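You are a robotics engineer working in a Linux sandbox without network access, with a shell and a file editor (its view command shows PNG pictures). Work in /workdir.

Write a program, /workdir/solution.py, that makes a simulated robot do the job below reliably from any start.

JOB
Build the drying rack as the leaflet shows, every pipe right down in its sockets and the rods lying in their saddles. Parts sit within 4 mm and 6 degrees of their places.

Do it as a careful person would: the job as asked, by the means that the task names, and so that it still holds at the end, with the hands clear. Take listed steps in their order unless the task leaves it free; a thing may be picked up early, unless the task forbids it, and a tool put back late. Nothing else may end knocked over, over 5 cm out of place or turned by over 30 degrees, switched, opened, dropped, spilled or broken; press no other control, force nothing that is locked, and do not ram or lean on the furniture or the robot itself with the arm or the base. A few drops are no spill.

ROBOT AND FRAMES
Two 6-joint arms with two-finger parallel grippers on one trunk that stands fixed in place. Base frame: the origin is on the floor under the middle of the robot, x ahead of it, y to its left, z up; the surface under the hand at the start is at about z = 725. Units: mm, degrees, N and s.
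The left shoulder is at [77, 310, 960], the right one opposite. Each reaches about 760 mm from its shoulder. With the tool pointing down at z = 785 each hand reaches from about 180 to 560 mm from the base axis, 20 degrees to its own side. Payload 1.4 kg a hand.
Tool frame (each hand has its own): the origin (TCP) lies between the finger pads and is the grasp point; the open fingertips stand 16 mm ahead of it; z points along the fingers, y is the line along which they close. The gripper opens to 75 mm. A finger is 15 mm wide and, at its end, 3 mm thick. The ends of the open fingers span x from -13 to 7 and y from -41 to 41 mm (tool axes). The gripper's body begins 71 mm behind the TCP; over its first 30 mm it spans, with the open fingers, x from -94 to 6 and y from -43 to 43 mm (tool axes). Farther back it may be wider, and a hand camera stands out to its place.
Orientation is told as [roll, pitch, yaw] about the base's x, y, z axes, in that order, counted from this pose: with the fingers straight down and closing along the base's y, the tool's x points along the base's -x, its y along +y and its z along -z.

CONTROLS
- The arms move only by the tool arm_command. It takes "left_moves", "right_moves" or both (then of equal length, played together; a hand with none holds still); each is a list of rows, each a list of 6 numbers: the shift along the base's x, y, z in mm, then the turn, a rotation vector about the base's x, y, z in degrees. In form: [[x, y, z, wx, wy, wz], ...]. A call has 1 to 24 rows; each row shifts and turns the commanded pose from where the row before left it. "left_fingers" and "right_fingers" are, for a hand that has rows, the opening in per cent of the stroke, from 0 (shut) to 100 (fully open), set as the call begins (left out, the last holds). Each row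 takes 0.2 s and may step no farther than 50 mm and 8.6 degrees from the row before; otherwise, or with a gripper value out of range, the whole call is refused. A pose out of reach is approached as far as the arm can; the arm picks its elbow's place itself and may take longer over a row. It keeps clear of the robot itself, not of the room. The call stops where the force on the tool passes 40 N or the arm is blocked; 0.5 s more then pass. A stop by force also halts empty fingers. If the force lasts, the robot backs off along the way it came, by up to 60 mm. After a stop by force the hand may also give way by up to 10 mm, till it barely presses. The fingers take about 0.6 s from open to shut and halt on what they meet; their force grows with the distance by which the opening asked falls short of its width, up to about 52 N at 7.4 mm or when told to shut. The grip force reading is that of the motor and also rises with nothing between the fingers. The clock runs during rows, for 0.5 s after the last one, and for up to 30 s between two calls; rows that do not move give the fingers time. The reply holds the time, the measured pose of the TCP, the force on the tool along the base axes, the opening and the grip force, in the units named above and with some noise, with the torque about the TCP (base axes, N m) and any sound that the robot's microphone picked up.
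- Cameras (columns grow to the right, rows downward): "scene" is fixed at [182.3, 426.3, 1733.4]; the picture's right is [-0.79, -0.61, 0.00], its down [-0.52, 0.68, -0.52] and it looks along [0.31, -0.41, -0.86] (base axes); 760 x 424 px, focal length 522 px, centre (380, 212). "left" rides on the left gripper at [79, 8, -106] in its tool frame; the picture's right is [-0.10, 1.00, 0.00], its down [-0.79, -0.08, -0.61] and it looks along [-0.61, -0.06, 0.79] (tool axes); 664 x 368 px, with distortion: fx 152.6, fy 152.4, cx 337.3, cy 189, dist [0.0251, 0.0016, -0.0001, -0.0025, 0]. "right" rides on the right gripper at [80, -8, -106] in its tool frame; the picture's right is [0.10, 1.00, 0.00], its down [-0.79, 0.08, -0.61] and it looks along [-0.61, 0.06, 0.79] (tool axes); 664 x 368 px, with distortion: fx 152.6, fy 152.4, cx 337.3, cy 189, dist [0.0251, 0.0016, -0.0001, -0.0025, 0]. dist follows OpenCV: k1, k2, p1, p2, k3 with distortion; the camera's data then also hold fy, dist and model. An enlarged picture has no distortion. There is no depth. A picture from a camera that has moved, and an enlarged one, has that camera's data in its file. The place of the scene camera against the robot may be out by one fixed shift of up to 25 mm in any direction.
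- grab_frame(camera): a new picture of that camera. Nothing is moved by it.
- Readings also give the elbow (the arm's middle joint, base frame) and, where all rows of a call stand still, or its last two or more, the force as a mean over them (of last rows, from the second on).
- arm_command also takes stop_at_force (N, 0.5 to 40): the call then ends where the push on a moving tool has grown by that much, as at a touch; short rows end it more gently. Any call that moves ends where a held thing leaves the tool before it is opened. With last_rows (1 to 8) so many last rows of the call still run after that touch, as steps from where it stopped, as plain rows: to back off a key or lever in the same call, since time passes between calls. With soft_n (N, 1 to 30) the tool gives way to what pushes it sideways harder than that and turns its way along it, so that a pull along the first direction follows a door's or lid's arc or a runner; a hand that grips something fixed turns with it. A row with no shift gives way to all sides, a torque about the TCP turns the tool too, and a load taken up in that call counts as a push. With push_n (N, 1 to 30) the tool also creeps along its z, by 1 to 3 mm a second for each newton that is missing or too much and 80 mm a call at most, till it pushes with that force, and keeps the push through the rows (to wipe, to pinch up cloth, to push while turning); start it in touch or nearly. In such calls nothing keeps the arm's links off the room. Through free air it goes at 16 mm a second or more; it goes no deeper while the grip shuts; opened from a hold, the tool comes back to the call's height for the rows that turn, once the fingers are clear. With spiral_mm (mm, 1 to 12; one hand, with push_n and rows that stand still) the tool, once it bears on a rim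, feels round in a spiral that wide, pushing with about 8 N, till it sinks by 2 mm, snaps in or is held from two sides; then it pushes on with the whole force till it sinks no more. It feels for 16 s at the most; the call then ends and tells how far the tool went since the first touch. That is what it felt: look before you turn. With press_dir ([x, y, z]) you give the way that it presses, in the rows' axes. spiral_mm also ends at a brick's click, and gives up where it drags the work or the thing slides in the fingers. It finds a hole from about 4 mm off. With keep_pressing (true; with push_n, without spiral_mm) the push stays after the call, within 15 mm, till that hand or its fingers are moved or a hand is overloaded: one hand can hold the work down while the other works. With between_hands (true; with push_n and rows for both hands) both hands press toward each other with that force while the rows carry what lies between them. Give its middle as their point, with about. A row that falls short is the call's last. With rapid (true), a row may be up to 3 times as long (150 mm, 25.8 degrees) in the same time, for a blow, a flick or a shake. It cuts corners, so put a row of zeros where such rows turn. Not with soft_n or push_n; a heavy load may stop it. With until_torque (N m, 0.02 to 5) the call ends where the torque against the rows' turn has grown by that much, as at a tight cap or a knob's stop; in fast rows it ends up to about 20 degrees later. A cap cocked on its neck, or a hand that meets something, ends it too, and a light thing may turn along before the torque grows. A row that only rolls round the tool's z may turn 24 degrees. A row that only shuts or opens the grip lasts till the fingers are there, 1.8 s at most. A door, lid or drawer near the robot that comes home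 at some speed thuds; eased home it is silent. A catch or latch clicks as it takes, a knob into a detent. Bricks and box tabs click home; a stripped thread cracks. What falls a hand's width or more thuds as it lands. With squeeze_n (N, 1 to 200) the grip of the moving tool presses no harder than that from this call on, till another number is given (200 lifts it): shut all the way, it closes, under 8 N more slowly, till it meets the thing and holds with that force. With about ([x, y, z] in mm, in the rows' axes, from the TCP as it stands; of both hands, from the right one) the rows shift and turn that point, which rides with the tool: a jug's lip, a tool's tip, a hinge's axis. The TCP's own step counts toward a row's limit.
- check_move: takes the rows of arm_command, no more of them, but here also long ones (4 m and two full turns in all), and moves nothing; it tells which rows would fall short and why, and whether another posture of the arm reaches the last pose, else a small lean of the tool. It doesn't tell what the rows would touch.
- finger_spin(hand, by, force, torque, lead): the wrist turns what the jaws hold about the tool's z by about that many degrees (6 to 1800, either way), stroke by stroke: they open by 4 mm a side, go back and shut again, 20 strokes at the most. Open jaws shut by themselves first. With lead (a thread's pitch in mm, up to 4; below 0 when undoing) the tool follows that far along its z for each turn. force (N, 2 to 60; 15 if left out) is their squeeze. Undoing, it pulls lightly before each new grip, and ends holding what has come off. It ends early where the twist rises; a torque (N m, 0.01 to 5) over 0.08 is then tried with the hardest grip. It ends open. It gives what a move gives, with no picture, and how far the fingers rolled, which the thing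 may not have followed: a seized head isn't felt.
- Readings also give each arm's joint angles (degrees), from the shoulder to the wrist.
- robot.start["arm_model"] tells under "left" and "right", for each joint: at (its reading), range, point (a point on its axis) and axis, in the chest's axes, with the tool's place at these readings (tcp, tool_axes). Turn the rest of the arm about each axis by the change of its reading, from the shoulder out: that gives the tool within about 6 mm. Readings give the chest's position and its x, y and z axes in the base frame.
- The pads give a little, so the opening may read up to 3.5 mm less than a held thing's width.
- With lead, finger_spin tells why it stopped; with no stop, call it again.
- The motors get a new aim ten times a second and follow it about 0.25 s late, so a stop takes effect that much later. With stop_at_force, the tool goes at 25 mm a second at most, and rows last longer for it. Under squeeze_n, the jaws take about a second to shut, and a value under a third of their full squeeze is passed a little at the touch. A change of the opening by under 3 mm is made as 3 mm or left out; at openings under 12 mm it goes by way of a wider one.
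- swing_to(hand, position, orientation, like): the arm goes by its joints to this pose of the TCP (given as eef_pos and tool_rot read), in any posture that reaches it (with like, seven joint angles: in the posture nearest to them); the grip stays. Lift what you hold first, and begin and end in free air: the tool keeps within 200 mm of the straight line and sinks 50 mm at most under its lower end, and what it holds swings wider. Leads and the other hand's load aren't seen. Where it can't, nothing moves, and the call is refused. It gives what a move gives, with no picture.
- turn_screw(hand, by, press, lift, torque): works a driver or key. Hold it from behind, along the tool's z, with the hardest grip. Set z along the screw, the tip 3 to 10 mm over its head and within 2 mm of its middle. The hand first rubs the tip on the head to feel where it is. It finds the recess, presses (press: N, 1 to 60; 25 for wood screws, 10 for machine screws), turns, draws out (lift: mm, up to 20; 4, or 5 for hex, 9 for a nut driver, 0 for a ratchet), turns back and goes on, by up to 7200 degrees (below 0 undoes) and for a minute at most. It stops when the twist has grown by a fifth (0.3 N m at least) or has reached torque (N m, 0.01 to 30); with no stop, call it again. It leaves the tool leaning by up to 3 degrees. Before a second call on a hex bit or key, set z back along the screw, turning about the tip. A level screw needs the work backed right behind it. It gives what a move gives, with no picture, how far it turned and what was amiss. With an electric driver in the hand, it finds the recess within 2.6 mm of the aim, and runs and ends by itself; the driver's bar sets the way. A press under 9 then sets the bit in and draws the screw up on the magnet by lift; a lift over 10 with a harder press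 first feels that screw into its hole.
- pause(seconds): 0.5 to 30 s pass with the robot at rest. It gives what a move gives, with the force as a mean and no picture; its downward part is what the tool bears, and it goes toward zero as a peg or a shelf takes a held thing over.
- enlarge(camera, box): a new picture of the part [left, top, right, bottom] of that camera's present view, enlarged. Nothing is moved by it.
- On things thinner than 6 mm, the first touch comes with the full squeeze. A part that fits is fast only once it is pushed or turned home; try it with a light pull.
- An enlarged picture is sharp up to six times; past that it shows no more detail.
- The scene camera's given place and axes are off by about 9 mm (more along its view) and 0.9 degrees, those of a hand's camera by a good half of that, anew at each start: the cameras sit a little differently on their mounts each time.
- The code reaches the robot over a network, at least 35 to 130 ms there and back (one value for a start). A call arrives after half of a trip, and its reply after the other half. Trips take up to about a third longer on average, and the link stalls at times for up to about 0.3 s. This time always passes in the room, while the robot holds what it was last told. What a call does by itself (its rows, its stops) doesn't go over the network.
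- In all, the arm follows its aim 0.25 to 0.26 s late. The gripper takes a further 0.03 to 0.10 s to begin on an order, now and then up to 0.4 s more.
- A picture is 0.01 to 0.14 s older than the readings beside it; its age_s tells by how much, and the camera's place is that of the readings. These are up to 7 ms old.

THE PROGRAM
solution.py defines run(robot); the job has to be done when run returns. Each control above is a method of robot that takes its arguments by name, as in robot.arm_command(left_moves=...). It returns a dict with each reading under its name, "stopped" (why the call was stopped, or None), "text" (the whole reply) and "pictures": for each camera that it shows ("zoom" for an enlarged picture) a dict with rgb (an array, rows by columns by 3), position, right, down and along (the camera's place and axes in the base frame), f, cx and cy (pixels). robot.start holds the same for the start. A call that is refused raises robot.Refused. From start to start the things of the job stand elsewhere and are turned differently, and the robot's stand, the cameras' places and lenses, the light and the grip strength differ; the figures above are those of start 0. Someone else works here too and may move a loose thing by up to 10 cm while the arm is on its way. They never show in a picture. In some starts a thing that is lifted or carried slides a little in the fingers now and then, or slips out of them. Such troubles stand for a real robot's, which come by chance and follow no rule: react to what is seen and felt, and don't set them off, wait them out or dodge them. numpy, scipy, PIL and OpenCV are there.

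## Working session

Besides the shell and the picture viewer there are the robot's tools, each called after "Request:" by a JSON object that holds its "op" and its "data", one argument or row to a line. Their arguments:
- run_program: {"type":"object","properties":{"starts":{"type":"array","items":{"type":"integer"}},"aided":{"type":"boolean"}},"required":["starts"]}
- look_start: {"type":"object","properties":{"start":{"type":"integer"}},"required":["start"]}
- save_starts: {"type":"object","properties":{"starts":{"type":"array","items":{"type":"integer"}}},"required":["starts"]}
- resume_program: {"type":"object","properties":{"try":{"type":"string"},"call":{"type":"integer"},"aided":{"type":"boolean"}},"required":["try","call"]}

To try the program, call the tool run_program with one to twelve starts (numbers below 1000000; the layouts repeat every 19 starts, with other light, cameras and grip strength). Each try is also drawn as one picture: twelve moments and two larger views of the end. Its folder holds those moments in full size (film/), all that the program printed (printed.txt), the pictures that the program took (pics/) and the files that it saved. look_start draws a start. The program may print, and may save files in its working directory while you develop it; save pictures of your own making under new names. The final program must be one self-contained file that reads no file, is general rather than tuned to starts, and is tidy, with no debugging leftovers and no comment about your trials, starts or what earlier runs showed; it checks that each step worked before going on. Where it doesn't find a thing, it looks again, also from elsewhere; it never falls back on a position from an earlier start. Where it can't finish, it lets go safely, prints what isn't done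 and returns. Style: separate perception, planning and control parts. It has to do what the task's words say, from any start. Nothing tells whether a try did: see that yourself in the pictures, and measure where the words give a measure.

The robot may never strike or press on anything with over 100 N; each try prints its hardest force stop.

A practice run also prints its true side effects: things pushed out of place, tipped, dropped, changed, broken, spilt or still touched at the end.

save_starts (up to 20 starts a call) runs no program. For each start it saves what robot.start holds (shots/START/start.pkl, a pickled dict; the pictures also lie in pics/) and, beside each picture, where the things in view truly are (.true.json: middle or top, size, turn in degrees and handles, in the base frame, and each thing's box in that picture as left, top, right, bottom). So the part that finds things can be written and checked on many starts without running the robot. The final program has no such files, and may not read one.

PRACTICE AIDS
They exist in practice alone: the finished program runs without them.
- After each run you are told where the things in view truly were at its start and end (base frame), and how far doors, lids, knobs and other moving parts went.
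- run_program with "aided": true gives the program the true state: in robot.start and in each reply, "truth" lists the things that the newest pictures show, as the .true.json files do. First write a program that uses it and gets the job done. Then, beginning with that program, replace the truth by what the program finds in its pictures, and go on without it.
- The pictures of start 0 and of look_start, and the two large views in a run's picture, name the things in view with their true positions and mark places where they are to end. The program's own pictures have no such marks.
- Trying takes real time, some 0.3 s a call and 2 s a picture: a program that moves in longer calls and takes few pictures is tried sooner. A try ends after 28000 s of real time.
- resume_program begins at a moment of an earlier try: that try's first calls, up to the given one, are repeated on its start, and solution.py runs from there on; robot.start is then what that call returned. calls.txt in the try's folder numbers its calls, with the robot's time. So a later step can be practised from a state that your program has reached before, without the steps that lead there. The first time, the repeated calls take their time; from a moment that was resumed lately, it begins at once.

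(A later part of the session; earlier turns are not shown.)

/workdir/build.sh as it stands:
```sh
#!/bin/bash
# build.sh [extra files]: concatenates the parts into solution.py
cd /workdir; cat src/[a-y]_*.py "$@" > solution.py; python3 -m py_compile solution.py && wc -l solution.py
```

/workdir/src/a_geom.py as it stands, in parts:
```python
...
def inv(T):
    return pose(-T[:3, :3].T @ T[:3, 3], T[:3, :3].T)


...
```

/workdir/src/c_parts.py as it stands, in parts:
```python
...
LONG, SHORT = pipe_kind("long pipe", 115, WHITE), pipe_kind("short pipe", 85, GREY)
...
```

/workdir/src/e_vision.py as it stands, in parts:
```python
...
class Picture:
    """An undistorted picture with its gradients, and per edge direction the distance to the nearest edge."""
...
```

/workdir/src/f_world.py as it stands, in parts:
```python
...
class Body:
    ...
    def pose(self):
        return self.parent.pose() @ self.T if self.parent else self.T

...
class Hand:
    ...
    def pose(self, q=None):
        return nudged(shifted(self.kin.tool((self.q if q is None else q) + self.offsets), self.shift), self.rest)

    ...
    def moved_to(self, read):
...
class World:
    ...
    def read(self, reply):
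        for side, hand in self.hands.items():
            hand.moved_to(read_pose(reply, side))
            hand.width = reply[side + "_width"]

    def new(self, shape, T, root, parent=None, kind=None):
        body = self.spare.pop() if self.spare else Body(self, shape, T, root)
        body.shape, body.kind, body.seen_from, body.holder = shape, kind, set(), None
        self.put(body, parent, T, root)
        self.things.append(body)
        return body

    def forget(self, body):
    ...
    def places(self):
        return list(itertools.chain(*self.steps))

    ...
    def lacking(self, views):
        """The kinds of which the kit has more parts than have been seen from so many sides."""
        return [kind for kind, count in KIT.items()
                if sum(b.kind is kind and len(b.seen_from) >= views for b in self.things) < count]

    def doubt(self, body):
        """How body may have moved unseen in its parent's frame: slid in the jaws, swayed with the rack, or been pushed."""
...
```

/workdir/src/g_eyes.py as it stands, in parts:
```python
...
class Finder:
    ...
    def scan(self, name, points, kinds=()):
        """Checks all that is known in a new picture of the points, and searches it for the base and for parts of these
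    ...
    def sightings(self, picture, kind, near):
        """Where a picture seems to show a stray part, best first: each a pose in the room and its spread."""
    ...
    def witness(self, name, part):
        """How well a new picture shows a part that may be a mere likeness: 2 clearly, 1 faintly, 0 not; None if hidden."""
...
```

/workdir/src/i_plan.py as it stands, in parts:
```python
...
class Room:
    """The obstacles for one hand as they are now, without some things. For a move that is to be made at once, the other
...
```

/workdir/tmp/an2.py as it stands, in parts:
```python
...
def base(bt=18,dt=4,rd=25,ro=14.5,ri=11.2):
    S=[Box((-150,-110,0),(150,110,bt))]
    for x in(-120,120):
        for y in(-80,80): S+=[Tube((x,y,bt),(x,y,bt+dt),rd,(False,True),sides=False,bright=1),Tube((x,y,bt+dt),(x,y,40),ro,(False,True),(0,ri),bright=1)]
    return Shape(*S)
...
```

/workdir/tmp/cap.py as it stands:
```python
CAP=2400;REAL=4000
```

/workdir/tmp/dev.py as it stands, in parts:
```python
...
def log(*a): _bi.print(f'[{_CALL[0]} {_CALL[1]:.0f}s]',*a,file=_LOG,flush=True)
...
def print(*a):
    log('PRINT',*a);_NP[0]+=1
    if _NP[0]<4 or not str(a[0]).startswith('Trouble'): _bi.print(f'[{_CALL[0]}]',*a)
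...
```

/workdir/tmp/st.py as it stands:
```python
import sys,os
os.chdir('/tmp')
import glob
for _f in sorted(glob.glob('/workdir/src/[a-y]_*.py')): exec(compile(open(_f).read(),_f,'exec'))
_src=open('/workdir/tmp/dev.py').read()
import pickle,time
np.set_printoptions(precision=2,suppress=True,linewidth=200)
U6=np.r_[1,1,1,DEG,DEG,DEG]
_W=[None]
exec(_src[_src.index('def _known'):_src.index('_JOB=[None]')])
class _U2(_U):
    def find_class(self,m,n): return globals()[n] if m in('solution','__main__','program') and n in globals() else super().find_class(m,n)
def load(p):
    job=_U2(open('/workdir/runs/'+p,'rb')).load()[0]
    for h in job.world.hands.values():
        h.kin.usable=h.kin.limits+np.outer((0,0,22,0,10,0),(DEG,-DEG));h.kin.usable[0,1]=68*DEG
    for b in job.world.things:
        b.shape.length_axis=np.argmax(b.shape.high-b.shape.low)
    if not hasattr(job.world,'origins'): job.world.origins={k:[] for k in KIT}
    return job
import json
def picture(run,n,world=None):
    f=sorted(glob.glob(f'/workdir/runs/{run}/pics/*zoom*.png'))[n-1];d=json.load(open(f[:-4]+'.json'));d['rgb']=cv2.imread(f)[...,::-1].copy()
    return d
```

```bash
cd /workdir; cat tmp/t21.py; grep -n -E "PICK|PRINT|FORGET|CONFIRM|SEARCH|INSERT" runs/027_start243/log.txt | cut -c1-200 | sed -n 22,62p; ls runs/027_start243/*.pkl | tr '\n' ' '
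```

```text
exec(open('/workdir/tmp/st.py').read())
run='027_start243'
def pic(run,n,w,name):
    p=Picture(picture(run,n));p.name=name
    if name in w.hands: h=w.hands[name];h.moved_to(p.read@inv(h.read_mount))
    return p
j=load(run+'/s447.pkl');w=j.world;h=w.hands['left']
print(np.degrees(h.offsets),h.shift,np.degrees(np.sqrt(np.diag(w.cov)[h.cells[:6]])))
pl=[p for p in w.places() if p.kind is SHORT and p.part and (w.base.pose()@p.T)[1,3]<20][0]
ims=[]
for n in (120,121):
    p=pic(run,n,w,'left');im=p.rgb.copy();C=h.camera.pose()
    T,cov=w.prior(h.camera,pl.part);print(np.degrees(h.q),np.sqrt(np.diag(cov))/U6)
    for b in [w.base,pl.carriers[0].part,pl.part]:
        f=j.eyes.fit(p,b);g=j.eyes.fit(p,b,spread(8,1))
        print(n,b.kind and b.kind.name,f.score,f.count,both(C[:3,:3])@difference(f.T,f.guess)/U6,g.score,both(C[:3,:3])@difference(g.T,g.guess)/U6)
        for u in p.project(f.samples(f.guess,spacing=6)[0]+f.guess[:3,3]): cv2.circle(im,(int(u[0]),int(u[1])),1,(255,255,0),-1)
    ims.append(im)
cv2.imwrite('/workdir/tmp/m.jpg',np.hstack(ims)[...,::-1])
M=np.load(f'/workdir/runs/{run}/mot.npy')
for m in M[(M[:,0]>=333)&(M[:,0]<=336)]: print(int(m[0]),int(m[1]),np.degrees(m[8:14]))
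503:[369 682s] INSERT left short pipe [-120.   -80.   181.5] [481.  165.7 906.5]
531:[392 716s] PICK left short pipe#14 [280.6 351.1 779.8] lean 20 grip [-10.   -0.   20.3] 
538:[404 737s] INSERT left short pipe [120.   80.  181.5] [219.3  44.3 906.5]
567:[424 767s] PICK left short pipe#13 [285.1 295.2 779.8] lean 20 grip [-3.  0.  1.] 
574:[435 786s] INSERT left short pipe [120.  -80.  181.5] [243.8 202.5 906.5]
578:[436 789s] PRINT Trouble: stopped in row 12 (left hand): the held thing left the tool; the commanded pose is now the measured one.
580:[436 789s]    FORGET short pipe#13 [275.1 265.  982.7]
581:[438 792s] SEARCH short pipe [275.1 265.  725. ]
584:[440 794s] CONFIRM? short pipe#13 [348.2 249.7 740.1] [ 1.  -0.2 -0. ]
590:[444 805s] CONFIRMED True [350.8 249.6 736.5] [ 1.  -0.2 -0. ] [0. 0. 1.]
627:[447 808s] PICK left short pipe#15 [457.1   7.3 906.8] lean 20 grip [-3. -0.  1.] seated
633:[453 826s]    FORGET short pipe#15 [450.2   3.8 906.8]
634:[453 826s] PRINT Trouble: the short pipe is not where it should be.
636:[454 827s] SEARCH short pipe [450.2   3.8 725. ]
654:[457 830s]    FORGET elbow rail#22 [ 390.8 -368.1  747.7]
670:[468 881s] CONFIRM? short pipe#22 [ 382.  -369.3  750.2] [-0.9 -0.4 -0.1]
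673:[472 893s]    FORGET short pipe#22 [ 382.  -369.3  750.2]
674:[472 893s] CONFIRMED False [ 382.  -369.3  750.2] [-0.9 -0.4 -0.1] [-0.1 -0.   1. ]
685:[482 928s] CONFIRM? short pipe#22 [518.3  91.5 748.9] [-0.1 -1.  -0. ]
691:[489 949s]    FORGET short pipe#22 [518.3  91.5 748.9]
692:[489 949s] CONFIRMED False [518.3  91.5 748.9] [-0.1 -1.  -0. ] [-0. -0.  1.]
701:[496 970s] CONFIRM? short pipe#22 [519.3  82.8 747. ] [-0.1 -1.  -0. ]
710:[507 999s]    FORGET short pipe#22 [519.3  82.8 747. ]
711:[507 999s] CONFIRMED False [519.3  82.8 747. ] [-0.1 -1.  -0. ] [-0. -0.  1.]
716:[511 1010s] CONFIRM? short pipe#22 [ 430.4 -351.6  776.9] [-0.1  0.   1. ]
719:[515 1021s]    FORGET short pipe#22 [ 430.4 -351.6  776.9]
720:[515 1021s] CONFIRMED False [ 430.4 -351.6  776.9] [-0.1  0.   1. ] [1.  0.  0.1]
721:[515 1021s] CONFIRM? short pipe#22 [ 461.3 -337.9  779.3] [-0.2 -0.   1. ]
728:[521 1034s]    FORGET short pipe#22 [ 459.9 -342.   754.2]
729:[521 1034s] CONFIRMED False [ 459.9 -342.   754.2] [-0.2 -0.1  1. ] [ 1.  -0.   0.2]
733:[527 1050s] CONFIRM? short pipe#22 [ 366.9 -375.3  750.3] [-0.9 -0.3  0.1]
736:[531 1060s]    FORGET short pipe#22 [ 366.9 -375.3  750.3]
737:[531 1060s] CONFIRMED False [ 366.9 -375.3  750.3] [-0.9 -0.3  0.1] [0.1 0.  1. ]
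740:[537 1079s] PICK left short pipe#13 [350.3 249.6 736.5] lean 31 grip [-12.1  -0.    2.7] 
758:[554 1115s] INSERT left short pipe [-120.    80.   181.5] [495.4  15.1 906.6]
763:[559 1127s] PRINT Trouble: a joint could not be seen.
803:[571 1155s]    FORGET tee rail#19 [492.2  94.5 862.9]
804:[571 1155s] PRINT Trouble: the tee rail is not where it should be.
806:[573 1160s] SEARCH short pipe [492.2  94.5 725. ]
818:[576 1162s] CONFIRM? short pipe#19 [556.    0.4 756.8] [ 0.5 -0.9 -0.2]
825:[581 1181s]    FORGET short pipe#19 [556.    0.4 756.8]
runs/027_start243/s109.pkl runs/027_start243/s129.pkl runs/027_start243/s140.pkl runs/027_start243/s161.pkl runs/027_start243/s173.pkl runs/027_start243/s190.pkl runs/027_start243/s202.pkl runs/027_start243/s219.pkl runs/027_start243/s231.pkl runs/027_start243/s251.pkl runs/027_start243/s273.pkl runs/027_start243/s288.pkl runs/027_start243/s319.pkl runs/027_start243/s33.pkl runs/027_start243/s331.pkl runs/027_start243/s354.pkl runs/027_start243/s369.pkl runs/027_start243/s392.pkl runs/027_start243/s404.pkl runs/027_start243/s424.pkl runs/027_start243/s435.pkl runs/027_start243/s447.pkl runs/027_start243/s48.pkl runs/027_start243/s537.pkl runs/027_start243/s554.pkl runs/027_start243/s67.pkl runs/027_start243/s80.pkl runs/027_start243/s97.pkl 
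```

```bash
cd /workdir; sed -n 627,670p runs/027_start243/log.txt | grep -v "stops so far" | cut -c1-140 | grep -E "base|SEARCH|#15"; cat > tmp/t24.py <<'EOF'
exec(open('/workdir/tmp/st.py').read())
run='027_start243'
def pic(run,n,w,name):
    p=Picture(picture(run,n));p.name=name
    if name in w.hands: h=w.hands[name];h.moved_to(p.read@inv(h.read_mount))
    return p
import re
names={int(m[1]):{'l':'left','r':'right','s':'scene'}[m[2]] for m in re.finditer(r'v(\d+) ([lrs]) f',open(f'/workdir/runs/{run}/log.txt').read())}
j=load(run+'/s447.pkl');w=j.world
pl=[p for p in w.places() if p.kind is SHORT and p.part and (w.base.pose()@p.T)[1,3]<20][0]
near=pl.part.pose()[:3,3];print(near,w.doubt(pl.part).shape);w.forget(pl.part);print([k.name for k in w.lacking(1)],len(Room(w,'left').solids),len(Room(w,'left',at_once=False).solids))
F=j.worker.finder
for n in range(122,128):
    if n not in names: continue
    p=pic(run,n,w,names[n]);j.eyes.take=lambda *a,**k:p
    F.scan(p.name,None,[LONG]*(w.block is None))
    s=F.sightings(p,SHORT,near)
    print(n,p.name,len(w.things),[T[:3,3] for T,_ in s])
    for T,root in s[:1]:
        b=w.new(SHORT.shape,T,root,None,SHORT)
        for m in range(122,128):
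            if m in names and names[m]!='scene':
                q=pic(run,m,w,names[m]);j.eyes.take=lambda *a,**k:q
                print('   witness',m,F.witness(q.name,b),b.pose()[:3,3])
        w.forget(b)
EOF
timeout 200 python3 tmp/t24.py
```

```text
[447 808s] PICK left short pipe#15 [457.1   7.3 906.8] lean 20 grip [-3. -0.  1.] seated
[451 823s]    v120 l f723 short pipe#15 s0.22 w0.17 n138 sh0.67 z4.8 d[-6.2  2.1  0.2  0.1  0.6  0. ]
[451 823s]    v120 l f723 short pipe#15? s0.42 w0.20 n164 sh0.83 z3.9 d[-8.1 -4.  -0.2  6.9 -1.7 -0. ]
[453 826s]    v121 l f744 short pipe#15 s0.13 w0.12 n184 sh0.89 z2.4 d[-0.8 -2.  -0.3 -0.2  0.2  0.1]
[453 826s]    v121 l f744 short pipe#15? s0.73 w0.56 n101 sh0.51 z4.2 d[-4.7  7.2 -0.2  6.5 -4.5 -0.8]
[453 826s]    FORGET short pipe#15 [450.2   3.8 906.8]
[454 827s] SEARCH short pipe [450.2   3.8 725. ]
[456 830s]    v122 l f272 base s0.65 w0.63 n130 sh0.48 z1.1 d[ 1.6 -0.7  0.5 -0.2 -0.2 -0.1]
[457 830s]    v123 s f1419 base s0.19 w0.14 n116 sh0.38 z0.2 d[ 0.1  0.2 -0.2 -0.   0.  -0. ]
[457 830s]    v123 s f1419 base? s0.20 w0.14 n116 sh0.38 z0.3 d[ 0.2  0.4 -0.2 -0.2  0.1 -0.2]
[460 849s]    v124 l f244 base s0.71 w0.69 n109 sh0.39 z1.5 d[ 1.5 -1.7  0.5 -0.2 -0.1  0.3]
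[462 858s]    v125 l f211 base s0.77 w0.76 n164 sh0.65 z1.4 d[-0.2 -0.8 -1.5 -0.   0.2  0. ]
[464 865s]    v126 l f211 base s0.71 w0.68 n174 sh0.67 z1.3 d[ 0.1  1.2 -1.3  0.1  0.2  0.1]
[468 881s]    v127 r f273 base s0.66 w0.62 n150 sh0.58 z1.1 d[-1.   0.6 -1.9 -0.1  0.3  0.1]
[457.09   7.32 906.85] (6, 8)
['short pipe'] 29 25
122 left 17 [array([458.04,   7.15, 905.92])]
   witness 122 2 [460.93   8.22 903.72]
   witness 124 2 [457.34   6.82 906.52]
   witness 125 2 [457.18   6.72 906.64]
   witness 126 None [457.12   6.7  906.68]
   witness 127 None [457.16   6.79 906.69]
123 scene 17 []
124 left 17 [array([457.05,   7.47, 906.52])]
   witness 122 2 [458.32   7.19 906.62]
   witness 124 2 [457.59   6.94 907.36]
   witness 125 2 [457.39   6.82 907.39]
   witness 126 None [457.33   6.8  907.43]
   witness 127 None [457.37   6.83 907.43]
125 left 17 [array([457.01,   7.49, 906.05])]
   witness 122 2 [458.48   7.35 906.68]
   witness 124 2 [457.67   7.01 907.42]
   witness 125 2 [457.45   6.88 907.45]
   witness 126 None [457.39   6.86 907.48]
   witness 127 None [457.41   6.88 907.48]
126 left 17 []
127 right 17 [array([ 539.05, -116.57,  747.08])]
   witness 122 0 [ 539.05 -116.57  747.08]
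   witness 124 0 [ 539.05 -116.57  747.08]
   witness 125 0 [ 539.05 -116.57  747.08]
   witness 126 0 [ 539.05 -116.57  747.08]
   witness 127 1 [ 539.08 -116.56  747.15]
```

```bash
cd /workdir; cp -r src bak/src11; ./build.sh tmp/dev.py tmp/cap.py
```

```text
2488 solution.py
```

Request:
{"op": "run_program", "data": {
  "starts": [231,232,233,236,238,240,246,253,258,262,263,264]
}}

```text
start 231: the program ran to its end; ended at 1059 s after 635 calls; force stops 0; side effects: none; picture: runs/028_start231/film.png
truly, at the start (base frame, mm): drying rack base middle [391.0, -11.0, 745.0], turned -89.0 degrees; long pipe middle [417.0, 242.0, 794.0], turned -93.0 degrees; long pipe middle [414.0, 186.0, 794.0], turned -93.0 degrees; long pipe middle [477.0, 239.0, 794.0], turned -93.0 degrees; long pipe middle [474.0, 183.0, 794.0], turned -93.0 degrees; tee rail middle [418.0, 325.0, 750.0], turned -96.0 degrees; drying rod middle [415.0, -200.0, 748.0], turned 0.0 degrees; tee rail middle [472.0, 435.0, 750.0], turned -89.0 degrees; drying rod middle [415.0, -240.0, 748.0], turned 0.0 degrees; short pipe middle [297.0, 249.0, 779.0], turned -93.0 degrees; short pipe middle [294.0, 193.0, 779.0], turned -93.0 degrees; short pipe middle [357.0, 246.0, 779.0], turned -93.0 degrees; short pipe middle [354.0, 190.0, 779.0], turned -93.0 degrees; elbow rail middle [398.0, -391.0, 750.0], turned -89.0 degrees; drying rod middle [415.0, -280.0, 748.0], turned 0.0 degrees; elbow rail middle [380.0, -488.0, 750.0], turned -64.0 degrees
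truly, at the end (base frame, mm): drying rack base middle [391.0, -11.0, 745.0], turned -89.0 degrees; long pipe middle [310.0, 108.0, 802.0], turned 130.0 degrees; long pipe middle [313.0, -132.0, 802.0], turned 61.0 degrees; long pipe middle [470.0, 110.0, 802.0], turned 112.0 degrees; long pipe middle [473.0, -130.0, 802.0], turned 151.0 degrees; tee rail middle [393.0, -131.0, 865.0], turned -89.0 degrees; drying rod middle [351.0, -14.0, 972.0], turned 90.0 degrees; tee rail middle [389.0, 109.0, 865.0], turned -89.0 degrees; drying rod middle [351.0, -11.0, 883.0], turned 91.0 degrees; short pipe middle [312.0, -132.0, 906.0], turned -29.0 degrees; short pipe middle [310.0, 108.0, 906.0], turned -29.0 degrees; short pipe middle [470.0, 109.0, 906.0], turned 30.0 degrees; short pipe middle [472.0, -130.0, 906.0], turned -36.0 degrees; elbow rail middle [390.0, 109.0, 954.0], turned -90.0 degrees; drying rod middle [431.0, -13.0, 972.0], turned 91.0 degrees; elbow rail middle [392.0, -131.0, 954.0], turned -89.0 degrees
[635] The rack is built.

start 232: the program ran to its end; ended at 1113 s after 665 calls; force stops 0; side effects: none; picture: runs/028_start232/film.png
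truly, at the start (base frame, mm): drying rack base middle [494.0, 93.0, 745.0], turned -95.0 degrees; long pipe middle [551.0, 383.0, 794.0], turned -99.0 degrees; long pipe middle [543.0, 328.0, 794.0], turned -99.0 degrees; long pipe middle [611.0, 374.0, 794.0], turned -99.0 degrees; long pipe middle [602.0, 319.0, 794.0], turned -99.0 degrees; tee rail middle [698.0, 392.0, 750.0], turned 0.0 degrees; drying rod middle [515.0, -100.0, 748.0], turned 0.0 degrees; tee rail middle [576.0, 558.0, 750.0], turned -117.0 degrees; drying rod middle [515.0, -140.0, 748.0], turned 0.0 degrees; short pipe middle [433.0, 402.0, 779.0], turned -99.0 degrees; short pipe middle [424.0, 347.0, 779.0], turned -99.0 degrees; short pipe middle [492.0, 393.0, 779.0], turned -99.0 degrees; short pipe middle [483.0, 337.0, 779.0], turned -99.0 degrees; elbow rail middle [516.0, -293.0, 750.0], turned -90.0 degrees; drying rod middle [515.0, -180.0, 748.0], turned 0.0 degrees; elbow rail middle [632.0, -397.0, 750.0], turned -92.0 degrees
truly, at the end (base frame, mm): drying rack base middle [494.0, 93.0, 745.0], turned -95.0 degrees; long pipe middle [564.0, -33.0, 802.0], turned -103.0 degrees; long pipe middle [584.0, 206.0, 802.0], turned -65.0 degrees; long pipe middle [424.0, 218.0, 802.0], turned 155.0 degrees; long pipe middle [405.0, -21.0, 802.0], turned 155.0 degrees; tee rail middle [504.0, 212.0, 865.0], turned -94.0 degrees; drying rod middle [455.0, 97.0, 972.0], turned 86.0 degrees; tee rail middle [485.0, -27.0, 865.0], turned -95.0 degrees; drying rod middle [535.0, 88.0, 972.0], turned 86.0 degrees; short pipe middle [565.0, -34.0, 907.0], turned -73.0 degrees; short pipe middle [424.0, 218.0, 906.0], turned 35.0 degrees; short pipe middle [584.0, 206.0, 906.0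], turned -164.0 degrees; short pipe middle [405.0, -20.0, 907.0], turned 175.0 degrees; elbow rail middle [504.0, 212.0, 954.0], turned -94.0 degrees; drying rod middle [454.0, 96.0, 883.0], turned 85.0 degrees; elbow rail middle [486.0, -27.0, 954.0], turned -95.0 degrees
[220] Trouble: the tee rail is not where it should be.
[665] The rack is built.

start 233: the program ran to its end; ended at 1062 s after 630 calls; force stops 0; side effects: none; picture: runs/028_start233/film.png
truly, at the start (base frame, mm): drying rack base middle [449.0, 39.0, 745.0], turned -95.0 degrees; long pipe middle [451.0, 294.0, 794.0], turned -90.0 degrees; long pipe middle [451.0, 238.0, 794.0], turned -90.0 degrees; long pipe middle [511.0, 294.0, 794.0], turned -90.0 degrees; long pipe middle [511.0, 238.0, 794.0], turned -90.0 degrees; tee rail middle [426.0, 374.0, 750.0], turned 103.0 degrees; drying rod middle [481.0, -158.0, 748.0], turned 0.0 degrees; tee rail middle [515.0, 515.0, 750.0], turned 57.0 degrees; drying rod middle [481.0, -198.0, 748.0], turned 0.0 degrees; short pipe middle [331.0, 293.0, 779.0], turned -90.0 degrees; short pipe middle [331.0, 237.0, 779.0], turned -90.0 degrees; short pipe middle [391.0, 293.0, 779.0], turned -90.0 degrees; short pipe middle [391.0, 237.0, 779.0], turned -90.0 degrees; elbow rail middle [454.0, -355.0, 750.0], turned -90.0 degrees; drying rod middle [482.0, -238.0, 748.0], turned 0.0 degrees; elbow rail middle [454.0, -466.0, 750.0], turned -136.0 degrees
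truly, at the end (base frame, mm): drying rack base middle [449.0, 39.0, 745.0], turned -95.0 degrees; long pipe middle [360.0, -74.0, 803.0], turned -127.0 degrees; long pipe middle [519.0, -88.0, 803.0], turned 176.0 degrees; long pipe middle [539.0, 152.0, 803.0], turned -115.0 degrees; long pipe middle [379.0, 165.0, 803.0], turned 75.0 degrees; tee rail middle [459.0, 159.0, 865.0], turned 85.0 degrees; drying rod middle [409.0, 44.0, 972.0], turned 86.0 degrees; tee rail middle [439.0, -81.0, 865.0], turned 85.0 degrees; drying rod middle [489.0, 35.0, 972.0], turned 85.0 degrees; short pipe middle [360.0, -74.0, 907.0], turned -75.0 degrees; short pipe middle [379.0, 166.0, 907.0], turned 147.0 degrees; short pipe middle [539.0, 153.0, 907.0], turned -25.0 degrees; short pipe middle [519.0, -88.0, 907.0], turned -44.0 degrees; elbow rail middle [459.0, 160.0, 954.0], turned -95.0 degrees; drying rod middle [489.0, 37.0, 883.0], turned 85.0 degrees; elbow rail middle [439.0, -82.0, 954.0], turned -95.0 degrees
[630] The rack is built.

start 236: the program ran to its end; ended at 2403 s after 1192 calls; force stops 0; side effects: none; picture: runs/028_start236/film.png
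truly, at the start (base frame, mm): drying rack base middle [450.0, 103.0, 745.0], turned -88.0 degrees; long pipe middle [475.0, 363.0, 794.0], turned -87.0 degrees; long pipe middle [477.0, 307.0, 794.0], turned -87.0 degrees; long pipe middle [535.0, 366.0, 794.0], turned -87.0 degrees; long pipe middle [537.0, 310.0, 794.0], turned -87.0 degrees; tee rail middle [629.0, 189.0, 750.0], turned -9.0 degrees; drying rod middle [530.0, -87.0, 748.0], turned 3.0 degrees; tee rail middle [416.0, 475.0, 750.0], turned 104.0 degrees; drying rod middle [532.0, -127.0, 748.0], turned 3.0 degrees; short pipe middle [355.0, 358.0, 779.0], turned -87.0 degrees; short pipe middle [357.0, 302.0, 779.0], turned -87.0 degrees; short pipe middle [415.0, 361.0, 779.0], turned -87.0 degrees; short pipe middle [417.0, 305.0, 779.0], turned -87.0 degrees; elbow rail middle [566.0, -311.0, 750.0], turned 107.0 degrees; drying rod middle [535.0, -167.0, 748.0], turned 3.0 degrees; elbow rail middle [348.0, -335.0, 750.0], turned -32.0 degrees
truly, at the end (base frame, mm): drying rack base middle [450.0, 103.0, 745.0], turned -88.0 degrees; long pipe middle [534.0, -14.0, 803.0], turned -67.0 degrees; long pipe middle [374.0, -19.0, 802.0], turned -88.0 degrees; long pipe middle [367.0, 221.0, 802.0], turned 143.0 degrees; long pipe middle [527.0, 226.0, 802.0], turned -88.0 degrees; tee rail middle [447.0, 223.0, 865.0], turned -88.0 degrees; drying rod middle [530.0, -86.0, 748.0], turned 3.0 degrees; tee rail middle [454.0, -17.0, 865.0], turned 92.0 degrees; drying rod middle [490.0, 103.0, 883.0], turned 92.0 degrees; short pipe middle [374.0, -19.0, 906.0], turned 58.0 degrees; short pipe middle [367.0, 221.0, 907.0], turned 152.0 degrees; short pipe middle [619.0, -11.0, 735.0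], turned 3.0 degrees; short pipe middle [527.0, 225.0, 907.0], turned -49.0 degrees; elbow rail middle [447.0, 223.0, 954.0], turned 91.0 degrees; drying rod middle [535.0, -167.0, 748.0], turned 3.0 degrees; elbow rail middle [405.0, 447.0, 750.0], turned -90.0 degrees
[589] Trouble: the elbow rail does not sit right.
[649] Trouble: the elbow rail does not sit right.
[847] Trouble: the elbow rail did not go in.
raise KeyError('cap')
                                                                                          ^^^^^^^^^^^^^^^^^^^^^
KeyError: 'cap'

start 238: the program ran to its end; ended at 1057 s after 617 calls; force stops 0; side effects: none; picture: runs/028_start238/film.png
truly, at the start (base frame, mm): drying rack base middle [475.0, 21.0, 745.0], turned -9.0 degrees; long pipe middle [465.0, 275.0, 794.0], turned -87.0 degrees; long pipe middle [468.0, 219.0, 794.0], turned -87.0 degrees; long pipe middle [525.0, 278.0, 794.0], turned -87.0 degrees; long pipe middle [528.0, 222.0, 794.0], turned -87.0 degrees; tee rail middle [402.0, 498.0, 750.0], turned 85.0 degrees; drying rod middle [401.0, -212.0, 748.0], turned -8.0 degrees; tee rail middle [542.0, 357.0, 750.0], turned -94.0 degrees; drying rod middle [396.0, -251.0, 748.0], turned -8.0 degrees; short pipe middle [345.0, 270.0, 779.0], turned -87.0 degrees; short pipe middle [348.0, 214.0, 779.0], turned -87.0 degrees; short pipe middle [405.0, 273.0, 779.0], turned -87.0 degrees; short pipe middle [408.0, 217.0, 779.0], turned -87.0 degrees; elbow rail middle [385.0, -490.0, 750.0], turned -88.0 degrees; drying rod middle [391.0, -291.0, 748.0], turned -8.0 degrees; elbow rail middle [461.0, -418.0, 750.0], turned -95.0 degrees
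truly, at the end (base frame, mm): drying rack base middle [475.0, 21.0, 745.0], turned -9.0 degrees; long pipe middle [344.0, -40.0, 803.0], turned -29.0 degrees; long pipe middle [581.0, -77.0, 802.0], turned -169.0 degrees; long pipe middle [605.0, 81.0, 802.0], turned 170.0 degrees; long pipe middle [368.0, 119.0, 803.0], turned 81.0 degrees; tee rail middle [356.0, 40.0, 865.0], turned -9.0 degrees; drying rod middle [482.0, 60.0, 883.0], turned -9.0 degrees; tee rail middle [593.0, 2.0, 865.0], turned 171.0 degrees; drying rod middle [470.0, -19.0, 883.0], turned -9.0 degrees; short pipe middle [368.0, 119.0, 907.0], turned 21.0 degrees; short pipe middle [581.0, -77.0, 906.0], turned -120.0 degrees; short pipe middle [343.0, -39.0, 907.0], turned 43.0 degrees; short pipe middle [605.0, 81.0, 906.0], turned -17.0 degrees; elbow rail middle [355.0, 41.0, 954.0], turned -9.0 degrees; drying rod middle [482.0, 61.0, 972.0], turned -9.0 degrees; elbow rail middle [594.0, 2.0, 954.0], turned -9.0 degrees
[617] The rack is built.

start 240: the program ran to its end; ended at 2175 s after 1062 calls; force stops 0; side effects: rack short rail1 on the floor; rack short post3 is still touched; picture: runs/028_start240/film.png
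truly, at the start (base frame, mm): drying rack base middle [523.0, -102.0, 745.0], turned -100.0 degrees; long pipe middle [590.0, 168.0, 794.0], turned -91.0 degrees; long pipe middle [588.0, 112.0, 794.0], turned -91.0 degrees; long pipe middle [649.0, 167.0, 794.0], turned -91.0 degrees; long pipe middle [648.0, 111.0, 794.0], turned -91.0 degrees; tee rail middle [674.0, 224.0, 750.0], turned 90.0 degrees; drying rod middle [558.0, -305.0, 748.0], turned -2.0 degrees; tee rail middle [558.0, 387.0, 750.0], turned -16.0 degrees; drying rod middle [556.0, -345.0, 748.0], turned -2.0 degrees; short pipe middle [470.0, 171.0, 779.0], turned -91.0 degrees; short pipe middle [468.0, 115.0, 779.0], turned -91.0 degrees; short pipe middle [530.0, 169.0, 779.0], turned -91.0 degrees; short pipe middle [528.0, 113.0, 779.0], turned -91.0 degrees; elbow rail middle [564.0, -482.0, 750.0], turned -92.0 degrees; drying rod middle [555.0, -385.0, 748.0], turned -2.0 degrees; elbow rail middle [534.0, -621.0, 750.0], turned -63.0 degrees
truly, at the end (base frame, mm): drying rack base middle [523.0, -102.0, 745.0], turned -100.0 degrees; long pipe middle [623.0, 3.0, 802.0], turned -106.0 degrees; long pipe middle [582.0, -233.0, 802.0], turned 171.0 degrees; long pipe middle [424.0, -206.0, 802.0], turned -130.0 degrees; long pipe middle [465.0, 30.0, 802.0], turned -167.0 degrees; tee rail middle [544.0, 16.0, 865.0], turned 80.0 degrees; drying rod middle [563.0, -110.0, 883.0], turned 80.0 degrees; tee rail middle [503.0, -220.0, 865.0], turned -100.0 degrees; drying rod middle [484.0, -96.0, 883.0], turned 80.0 degrees; short pipe middle [623.0, 2.0, 906.0], turned -110.0 degrees; short pipe middle [582.0, -234.0, 906.0], turned -130.0 degrees; short pipe middle [465.0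, 30.0, 906.0], turned -123.0 degrees; short pipe middle [107.0, 25.0, 150.0], turned 45.0 degrees; elbow rail middle [544.0, 16.0, 954.0], turned -100.0 degrees; drying rod middle [555.0, -385.0, 748.0], turned -2.0 degrees; elbow rail middle [267.0, -334.0, 14.0], turned -69.0 degrees
[70] Trouble: the hand did not get round the long pipe.
[620] Trouble: a pose was out of reach.
[773] Trouble: the elbow rail did not go in.
raise KeyError('cap')
                                                                                          ^^^^^^^^^^^^^^^^^^^^^
KeyError: 'cap'

start 246: the program ran to its end; ended at 1537 s after 947 calls; force stops 0; side effects: none; picture: runs/028_start246/film.png
truly, at the start (base frame, mm): drying rack base middle [420.0, 4.0, 745.0], turned 83.0 degrees; long pipe middle [454.0, 277.0, 794.0], turned -83.0 degrees; long pipe middle [460.0, 221.0, 794.0], turned -83.0 degrees; long pipe middle [513.0, 284.0, 794.0], turned -83.0 degrees; long pipe middle [520.0, 228.0, 794.0], turned -83.0 degrees; tee rail middle [386.0, 370.0, 750.0], turned -89.0 degrees; drying rod middle [462.0, -217.0, 748.0], turned -5.0 degrees; tee rail middle [430.0, 498.0, 750.0], turned 83.0 degrees; drying rod middle [459.0, -257.0, 748.0], turned -5.0 degrees; short pipe middle [334.0, 263.0, 779.0], turned -83.0 degrees; short pipe middle [341.0, 207.0, 779.0], turned -83.0 degrees; short pipe middle [394.0, 270.0, 779.0], turned -83.0 degrees; short pipe middle [401.0, 214.0, 779.0], turned -83.0 degrees; elbow rail middle [363.0, -415.0, 750.0], turned 93.0 degrees; drying rod middle [455.0, -297.0, 748.0], turned -5.0 degrees; elbow rail middle [491.0, -546.0, 750.0], turned -89.0 degrees
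truly, at the end (base frame, mm): drying rack base middle [420.0, 4.0, 745.0], turned 83.0 degrees; long pipe middle [486.0, -125.0, 802.0], turned -57.0 degrees; long pipe middle [514.0, 114.0, 803.0], turned 102.0 degrees; long pipe middle [327.0, -106.0, 802.0], turned -136.0 degrees; long pipe middle [355.0, 132.0, 802.0], turned 83.0 degrees; tee rail middle [434.0, 123.0, 865.0], turned -97.0 degrees; drying rod middle [460.0, -2.0, 883.0], turned 83.0 degrees; tee rail middle [406.0, -115.0, 865.0], turned 83.0 degrees; drying rod middle [460.0, 2.0, 972.0], turned 83.0 degrees; short pipe middle [327.0, -105.0, 906.0], turned -36.0 degrees; short pipe middle [355.0, 133.0, 906.0], turned 174.0 degrees; short pipe middle [486.0, -125.0, 906.0], turned -44.0 degrees; short pipe middle [514.0, 114.0, 906.0], turned -7.0 degrees; elbow rail middle [435.0, 124.0, 954.0], turned 83.0 degrees; drying rod middle [381.0, 7.0, 972.0], turned 83.0 degrees; elbow rail middle [407.0, -115.0, 954.0], turned -97.0 degrees
[403] Trouble: the rod did not go in.
[648] Trouble: the elbow rail is not where it should be.
[889] Trouble: the rod does not sit right.
[947] The rack is built.

start 253: the program ran to its end; ended at 1833 s after 929 calls; force stops 0; side effects: rack short post2 on the floor; picture: runs/028_start253/film.png
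truly, at the start (base frame, mm): drying rack base middle [569.0, 196.0, 745.0], turned -4.0 degrees; long pipe middle [535.0, 412.0, 794.0], turned -90.0 degrees; long pipe middle [535.0, 356.0, 794.0], turned -90.0 degrees; long pipe middle [595.0, 412.0, 794.0], turned -90.0 degrees; long pipe middle [595.0, 356.0, 794.0], turned -90.0 degrees; tee rail middle [555.0, 480.0, 750.0], turned -82.0 degrees; drying rod middle [411.0, 0.0, 748.0], turned -4.0 degrees; tee rail middle [531.0, 561.0, 750.0], turned -89.0 degrees; drying rod middle [409.0, -40.0, 748.0], turned -4.0 degrees; short pipe middle [415.0, 413.0, 779.0], turned -90.0 degrees; short pipe middle [415.0, 357.0, 779.0], turned -90.0 degrees; short pipe middle [475.0, 413.0, 779.0], turned -90.0 degrees; short pipe middle [475.0, 357.0, 779.0], turned -90.0 degrees; elbow rail middle [444.0, -254.0, 750.0], turned -75.0 degrees; drying rod middle [406.0, -80.0, 748.0], turned -4.0 degrees; elbow rail middle [525.0, -391.0, 750.0], turned -112.0 degrees
truly, at the end (base frame, mm): drying rack base middle [569.0, 196.0, 745.0], turned -4.0 degrees; long pipe middle [683.0, 107.0, 802.0], turned -94.0 degrees; long pipe middle [444.0, 125.0, 802.0], turned 82.0 degrees; long pipe middle [694.0, 267.0, 803.0], turned -65.0 degrees; long pipe middle [455.0, 284.0, 802.0], turned -174.0 degrees; tee rail middle [449.0, 204.0, 865.0], turned 176.0 degrees; drying rod middle [570.0, 156.0, 883.0], turned -4.0 degrees; tee rail middle [689.0, 187.0, 865.0], turned 176.0 degrees; drying rod middle [572.0, 236.0, 883.0], turned -4.0 degrees; short pipe middle [683.0, 107.0, 906.0], turned -41.0 degrees; short pipe middle [455.0, 284.0, 906.0], turned 86.0 degrees; short pipe middle [230.0, 588.0, 11.0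], turned -62.0 degrees; short pipe middle [444.0, 124.0, 906.0], turned -155.0 degrees; elbow rail middle [444.0, -254.0, 750.0], turned -75.0 degrees; drying rod middle [406.0, -80.0, 748.0], turned -4.0 degrees; elbow rail middle [339.0, 449.0, 750.0], turned 150.0 degrees
[598] Trouble: a joint could not be seen.
[611] Trouble: the short pipe does not sit right.
[642] Trouble: no short pipe can be found and reached.
[929] Not fitted: 1 x short pipe, 2 x elbow rail, 2 x rod.

start 258: the program ran to its end; ended at 1119 s after 681 calls; force stops 0; side effects: none; picture: runs/028_start258/film.png
truly, at the start (base frame, mm): drying rack base middle [526.0, -31.0, 745.0], turned 10.0 degrees; long pipe middle [634.0, 253.0, 794.0], turned -99.0 degrees; long pipe middle [625.0, 198.0, 794.0], turned -99.0 degrees; long pipe middle [693.0, 244.0, 794.0], turned -99.0 degrees; long pipe middle [684.0, 188.0, 794.0], turned -99.0 degrees; tee rail middle [544.0, 332.0, 750.0], turned -91.0 degrees; drying rod middle [515.0, -200.0, 748.0], turned 0.0 degrees; tee rail middle [420.0, 467.0, 750.0], turned -132.0 degrees; drying rod middle [515.0, -240.0, 748.0], turned 0.0 degrees; short pipe middle [515.0, 273.0, 779.0], turned -99.0 degrees; short pipe middle [506.0, 218.0, 779.0], turned -99.0 degrees; short pipe middle [575.0, 263.0, 779.0], turned -99.0 degrees; short pipe middle [566.0, 208.0, 779.0], turned -99.0 degrees; elbow rail middle [531.0, -385.0, 750.0], turned -86.0 degrees; drying rod middle [515.0, -280.0, 748.0], turned 0.0 degrees; elbow rail middle [427.0, -515.0, 750.0], turned 111.0 degrees
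truly, at the end (base frame, mm): drying rack base middle [526.0, -31.0, 745.0], turned 10.0 degrees; long pipe middle [631.0, 68.0, 802.0], turned -86.0 degrees; long pipe middle [658.0, -90.0, 802.0], turned -141.0 degrees; long pipe middle [421.0, -131.0, 802.0], turned -170.0 degrees; long pipe middle [394.0, 27.0, 802.0], turned 159.0 degrees; tee rail middle [407.0, -52.0, 865.0], turned -170.0 degrees; drying rod middle [532.0, -71.0, 883.0], turned 10.0 degrees; tee rail middle [644.0, -11.0, 865.0], turned -170.0 degrees; drying rod middle [517.0, 8.0, 972.0], turned 10.0 degrees; short pipe middle [421.0, -131.0, 906.0], turned 140.0 degrees; short pipe middle [658.0, -90.0, 906.0], turned -139.0 degrees; short pipe middle [393.0, 27.0, 906.0], turned -89.0 degrees; short pipe middle [630.0, 68.0, 906.0], turned -147.0 degrees; elbow rail middle [407.0, -52.0, 954.0], turned 10.0 degrees; drying rod middle [532.0, -71.0, 972.0], turned 10.0 degrees; elbow rail middle [644.0, -11.0, 954.0], turned -170.0 degrees
[681] The rack is built.

start 262: the program ran to its end; ended at 1358 s after 789 calls; force stops 0; side effects: none; picture: runs/028_start262/film.png
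truly, at the start (base frame, mm): drying rack base middle [351.0, 105.0, 745.0], turned -9.0 degrees; long pipe middle [402.0, 360.0, 794.0], turned -85.0 degrees; long pipe middle [406.0, 305.0, 794.0], turned -85.0 degrees; long pipe middle [462.0, 365.0, 794.0], turned -85.0 degrees; long pipe middle [466.0, 309.0, 794.0], turned -85.0 degrees; tee rail middle [366.0, 425.0, 750.0], turned -89.0 degrees; drying rod middle [314.0, -98.0, 748.0], turned 2.0 degrees; tee rail middle [413.0, 573.0, 750.0], turned 180.0 degrees; drying rod middle [316.0, -138.0, 748.0], turned 2.0 degrees; short pipe middle [282.0, 351.0, 779.0], turned -85.0 degrees; short pipe middle [287.0, 295.0, 779.0], turned -85.0 degrees; short pipe middle [342.0, 356.0, 779.0], turned -85.0 degrees; short pipe middle [347.0, 300.0, 779.0], turned -85.0 degrees; elbow rail middle [328.0, -277.0, 750.0], turned -88.0 degrees; drying rod middle [317.0, -178.0, 748.0], turned 2.0 degrees; elbow rail middle [390.0, -368.0, 750.0], turned 109.0 degrees
truly, at the end (base frame, mm): drying rack base middle [351.0, 105.0, 745.0], turned -9.0 degrees; long pipe middle [245.0, 203.0, 803.0], turned 141.0 degrees; long pipe middle [220.0, 45.0, 803.0], turned -159.0 degrees; long pipe middle [458.0, 7.0, 803.0], turned -129.0 degrees; long pipe middle [483.0, 165.0, 803.0], turned 171.0 degrees; tee rail middle [232.0, 124.0, 865.0], turned 171.0 degrees; drying rod middle [357.0, 144.0, 883.0], turned -9.0 degrees; tee rail middle [471.0, 86.0, 865.0], turned -9.0 degrees; drying rod middle [347.0, 65.0, 883.0], turned -9.0 degrees; short pipe middle [220.0, 44.0, 907.0], turned -68.0 degrees; short pipe middle [244.0, 203.0, 907.0], turned -70.0 degrees; short pipe middle [483.0, 165.0, 907.0], turned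 -16.0 degrees; short pipe middle [459.0, 7.0, 907.0], turned 20.0 degrees; elbow rail middle [472.0, 87.0, 954.0], turned -9.0 degrees; drying rod middle [357.0, 144.0, 972.0], turned -9.0 degrees; elbow rail middle [232.0, 123.0, 954.0], turned 171.0 degrees
[367] Trouble: the tee rail did not go in.
[789] The rack is built.

start 263: the program ran to its end; ended at 1131 s after 681 calls; force stops 0; side effects: none; picture: runs/028_start263/film.png
truly, at the start (base frame, mm): drying rack base middle [562.0, 66.0, 745.0], turned -89.0 degrees; long pipe middle [618.0, 333.0, 794.0], turned -97.0 degrees; long pipe middle [612.0, 278.0, 794.0], turned -97.0 degrees; long pipe middle [678.0, 326.0, 794.0], turned -97.0 degrees; long pipe middle [671.0, 270.0, 794.0], turned -97.0 degrees; tee rail middle [354.0, 164.0, 750.0], turned -15.0 degrees; drying rod middle [446.0, -125.0, 735.0], turned 1.0 degrees; tee rail middle [474.0, 463.0, 750.0], turned -83.0 degrees; drying rod middle [510.0, -190.0, 748.0], turned 1.0 degrees; short pipe middle [499.0, 348.0, 779.0], turned -97.0 degrees; short pipe middle [492.0, 292.0, 779.0], turned -97.0 degrees; short pipe middle [559.0, 340.0, 779.0], turned -97.0 degrees; short pipe middle [552.0, 285.0, 779.0], turned -97.0 degrees; elbow rail middle [497.0, -323.0, 750.0], turned -87.0 degrees; drying rod middle [510.0, -230.0, 748.0], turned 1.0 degrees; elbow rail middle [574.0, -461.0, 750.0], turned 43.0 degrees
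truly, at the end (base frame, mm): drying rack base middle [562.0, 66.0, 745.0], turned -89.0 degrees; long pipe middle [644.0, -52.0, 802.0], turned -98.0 degrees; long pipe middle [639.0, 188.0, 802.0], turned -88.0 degrees; long pipe middle [479.0, 185.0, 802.0], turned -178.0 degrees; long pipe middle [484.0, -55.0, 802.0], turned -169.0 degrees; tee rail middle [564.0, -54.0, 865.0], turned -89.0 degrees; drying rod middle [523.0, 66.0, 972.0], turned 91.0 degrees; tee rail middle [559.0, 186.0, 865.0], turned -89.0 degrees; drying rod middle [602.0, 67.0, 972.0], turned 91.0 degrees; short pipe middle [645.0, -52.0, 906.0], turned -98.0 degrees; short pipe middle [485.0, -55.0, 906.0], turned 160.0 degrees; short pipe middle [639.0, 188.0, 906.0], turned -89.0 degrees; short pipe middle [479.0, 185.0, 906.0], turned 40.0 degrees; elbow rail middle [565.0, -53.0, 954.0], turned -89.0 degrees; drying rod middle [602.0, 67.0, 883.0], turned 91.0 degrees; elbow rail middle [559.0, 186.0, 954.0], turned 91.0 degrees
[147] Trouble: the long pipe is not where it should be.
[272] Trouble: the hand did not get round the rod.
[681] The rack is built.

start 264: the program ran to its end; ended at 1255 s after 709 calls; force stops 0; side effects: none; picture: runs/028_start264/film.png
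truly, at the start (base frame, mm): drying rack base middle [556.0, 81.0, 745.0], turned -17.0 degrees; long pipe middle [565.0, 333.0, 794.0], turned -90.0 degrees; long pipe middle [565.0, 277.0, 794.0], turned -90.0 degrees; long pipe middle [625.0, 333.0, 794.0], turned -90.0 degrees; long pipe middle [625.0, 277.0, 794.0], turned -90.0 degrees; tee rail middle [589.0, 418.0, 750.0], turned -92.0 degrees; drying rod middle [527.0, -136.0, 748.0], turned 8.0 degrees; tee rail middle [525.0, 521.0, 750.0], turned 62.0 degrees; drying rod middle [532.0, -175.0, 748.0], turned 8.0 degrees; short pipe middle [445.0, 333.0, 779.0], turned -90.0 degrees; short pipe middle [445.0, 277.0, 779.0], turned -90.0 degrees; short pipe middle [505.0, 333.0, 779.0], turned -90.0 degrees; short pipe middle [505.0, 277.0, 779.0], turned -90.0 degrees; elbow rail middle [677.0, -368.0, 750.0], turned 89.0 degrees; drying rod middle [537.0, -215.0, 748.0], turned 8.0 degrees; elbow rail middle [479.0, -398.0, 750.0], turned 8.0 degrees
truly, at the end (base frame, mm): drying rack base middle [556.0, 81.0, 745.0], turned -17.0 degrees; long pipe middle [648.0, -30.0, 802.0], turned -85.0 degrees; long pipe middle [418.0, 39.0, 803.0], turned -66.0 degrees; long pipe middle [694.0, 123.0, 802.0], turned -85.0 degrees; long pipe middle [464.0, 193.0, 803.0], turned -76.0 degrees; tee rail middle [441.0, 116.0, 865.0], turned 163.0 degrees; drying rod middle [568.0, 120.0, 972.0], turned -17.0 degrees; tee rail middle [671.0, 46.0, 865.0], turned -17.0 degrees; drying rod middle [544.0, 44.0, 972.0], turned -17.0 degrees; short pipe middle [418.0, 39.0, 907.0], turned 165.0 degrees; short pipe middle [648.0, -30.0, 906.0], turned -137.0 degrees; short pipe middle [694.0, 123.0, 906.0],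 turned -45.0 degrees; short pipe middle [464.0, 192.0, 907.0], turned -106.0 degrees; elbow rail middle [441.0, 116.0, 954.0], turned 163.0 degrees; drying rod middle [544.0, 43.0, 883.0], turned -17.0 degrees; elbow rail middle [671.0, 46.0, 954.0], turned 163.0 degrees
[709] The rack is built.
```

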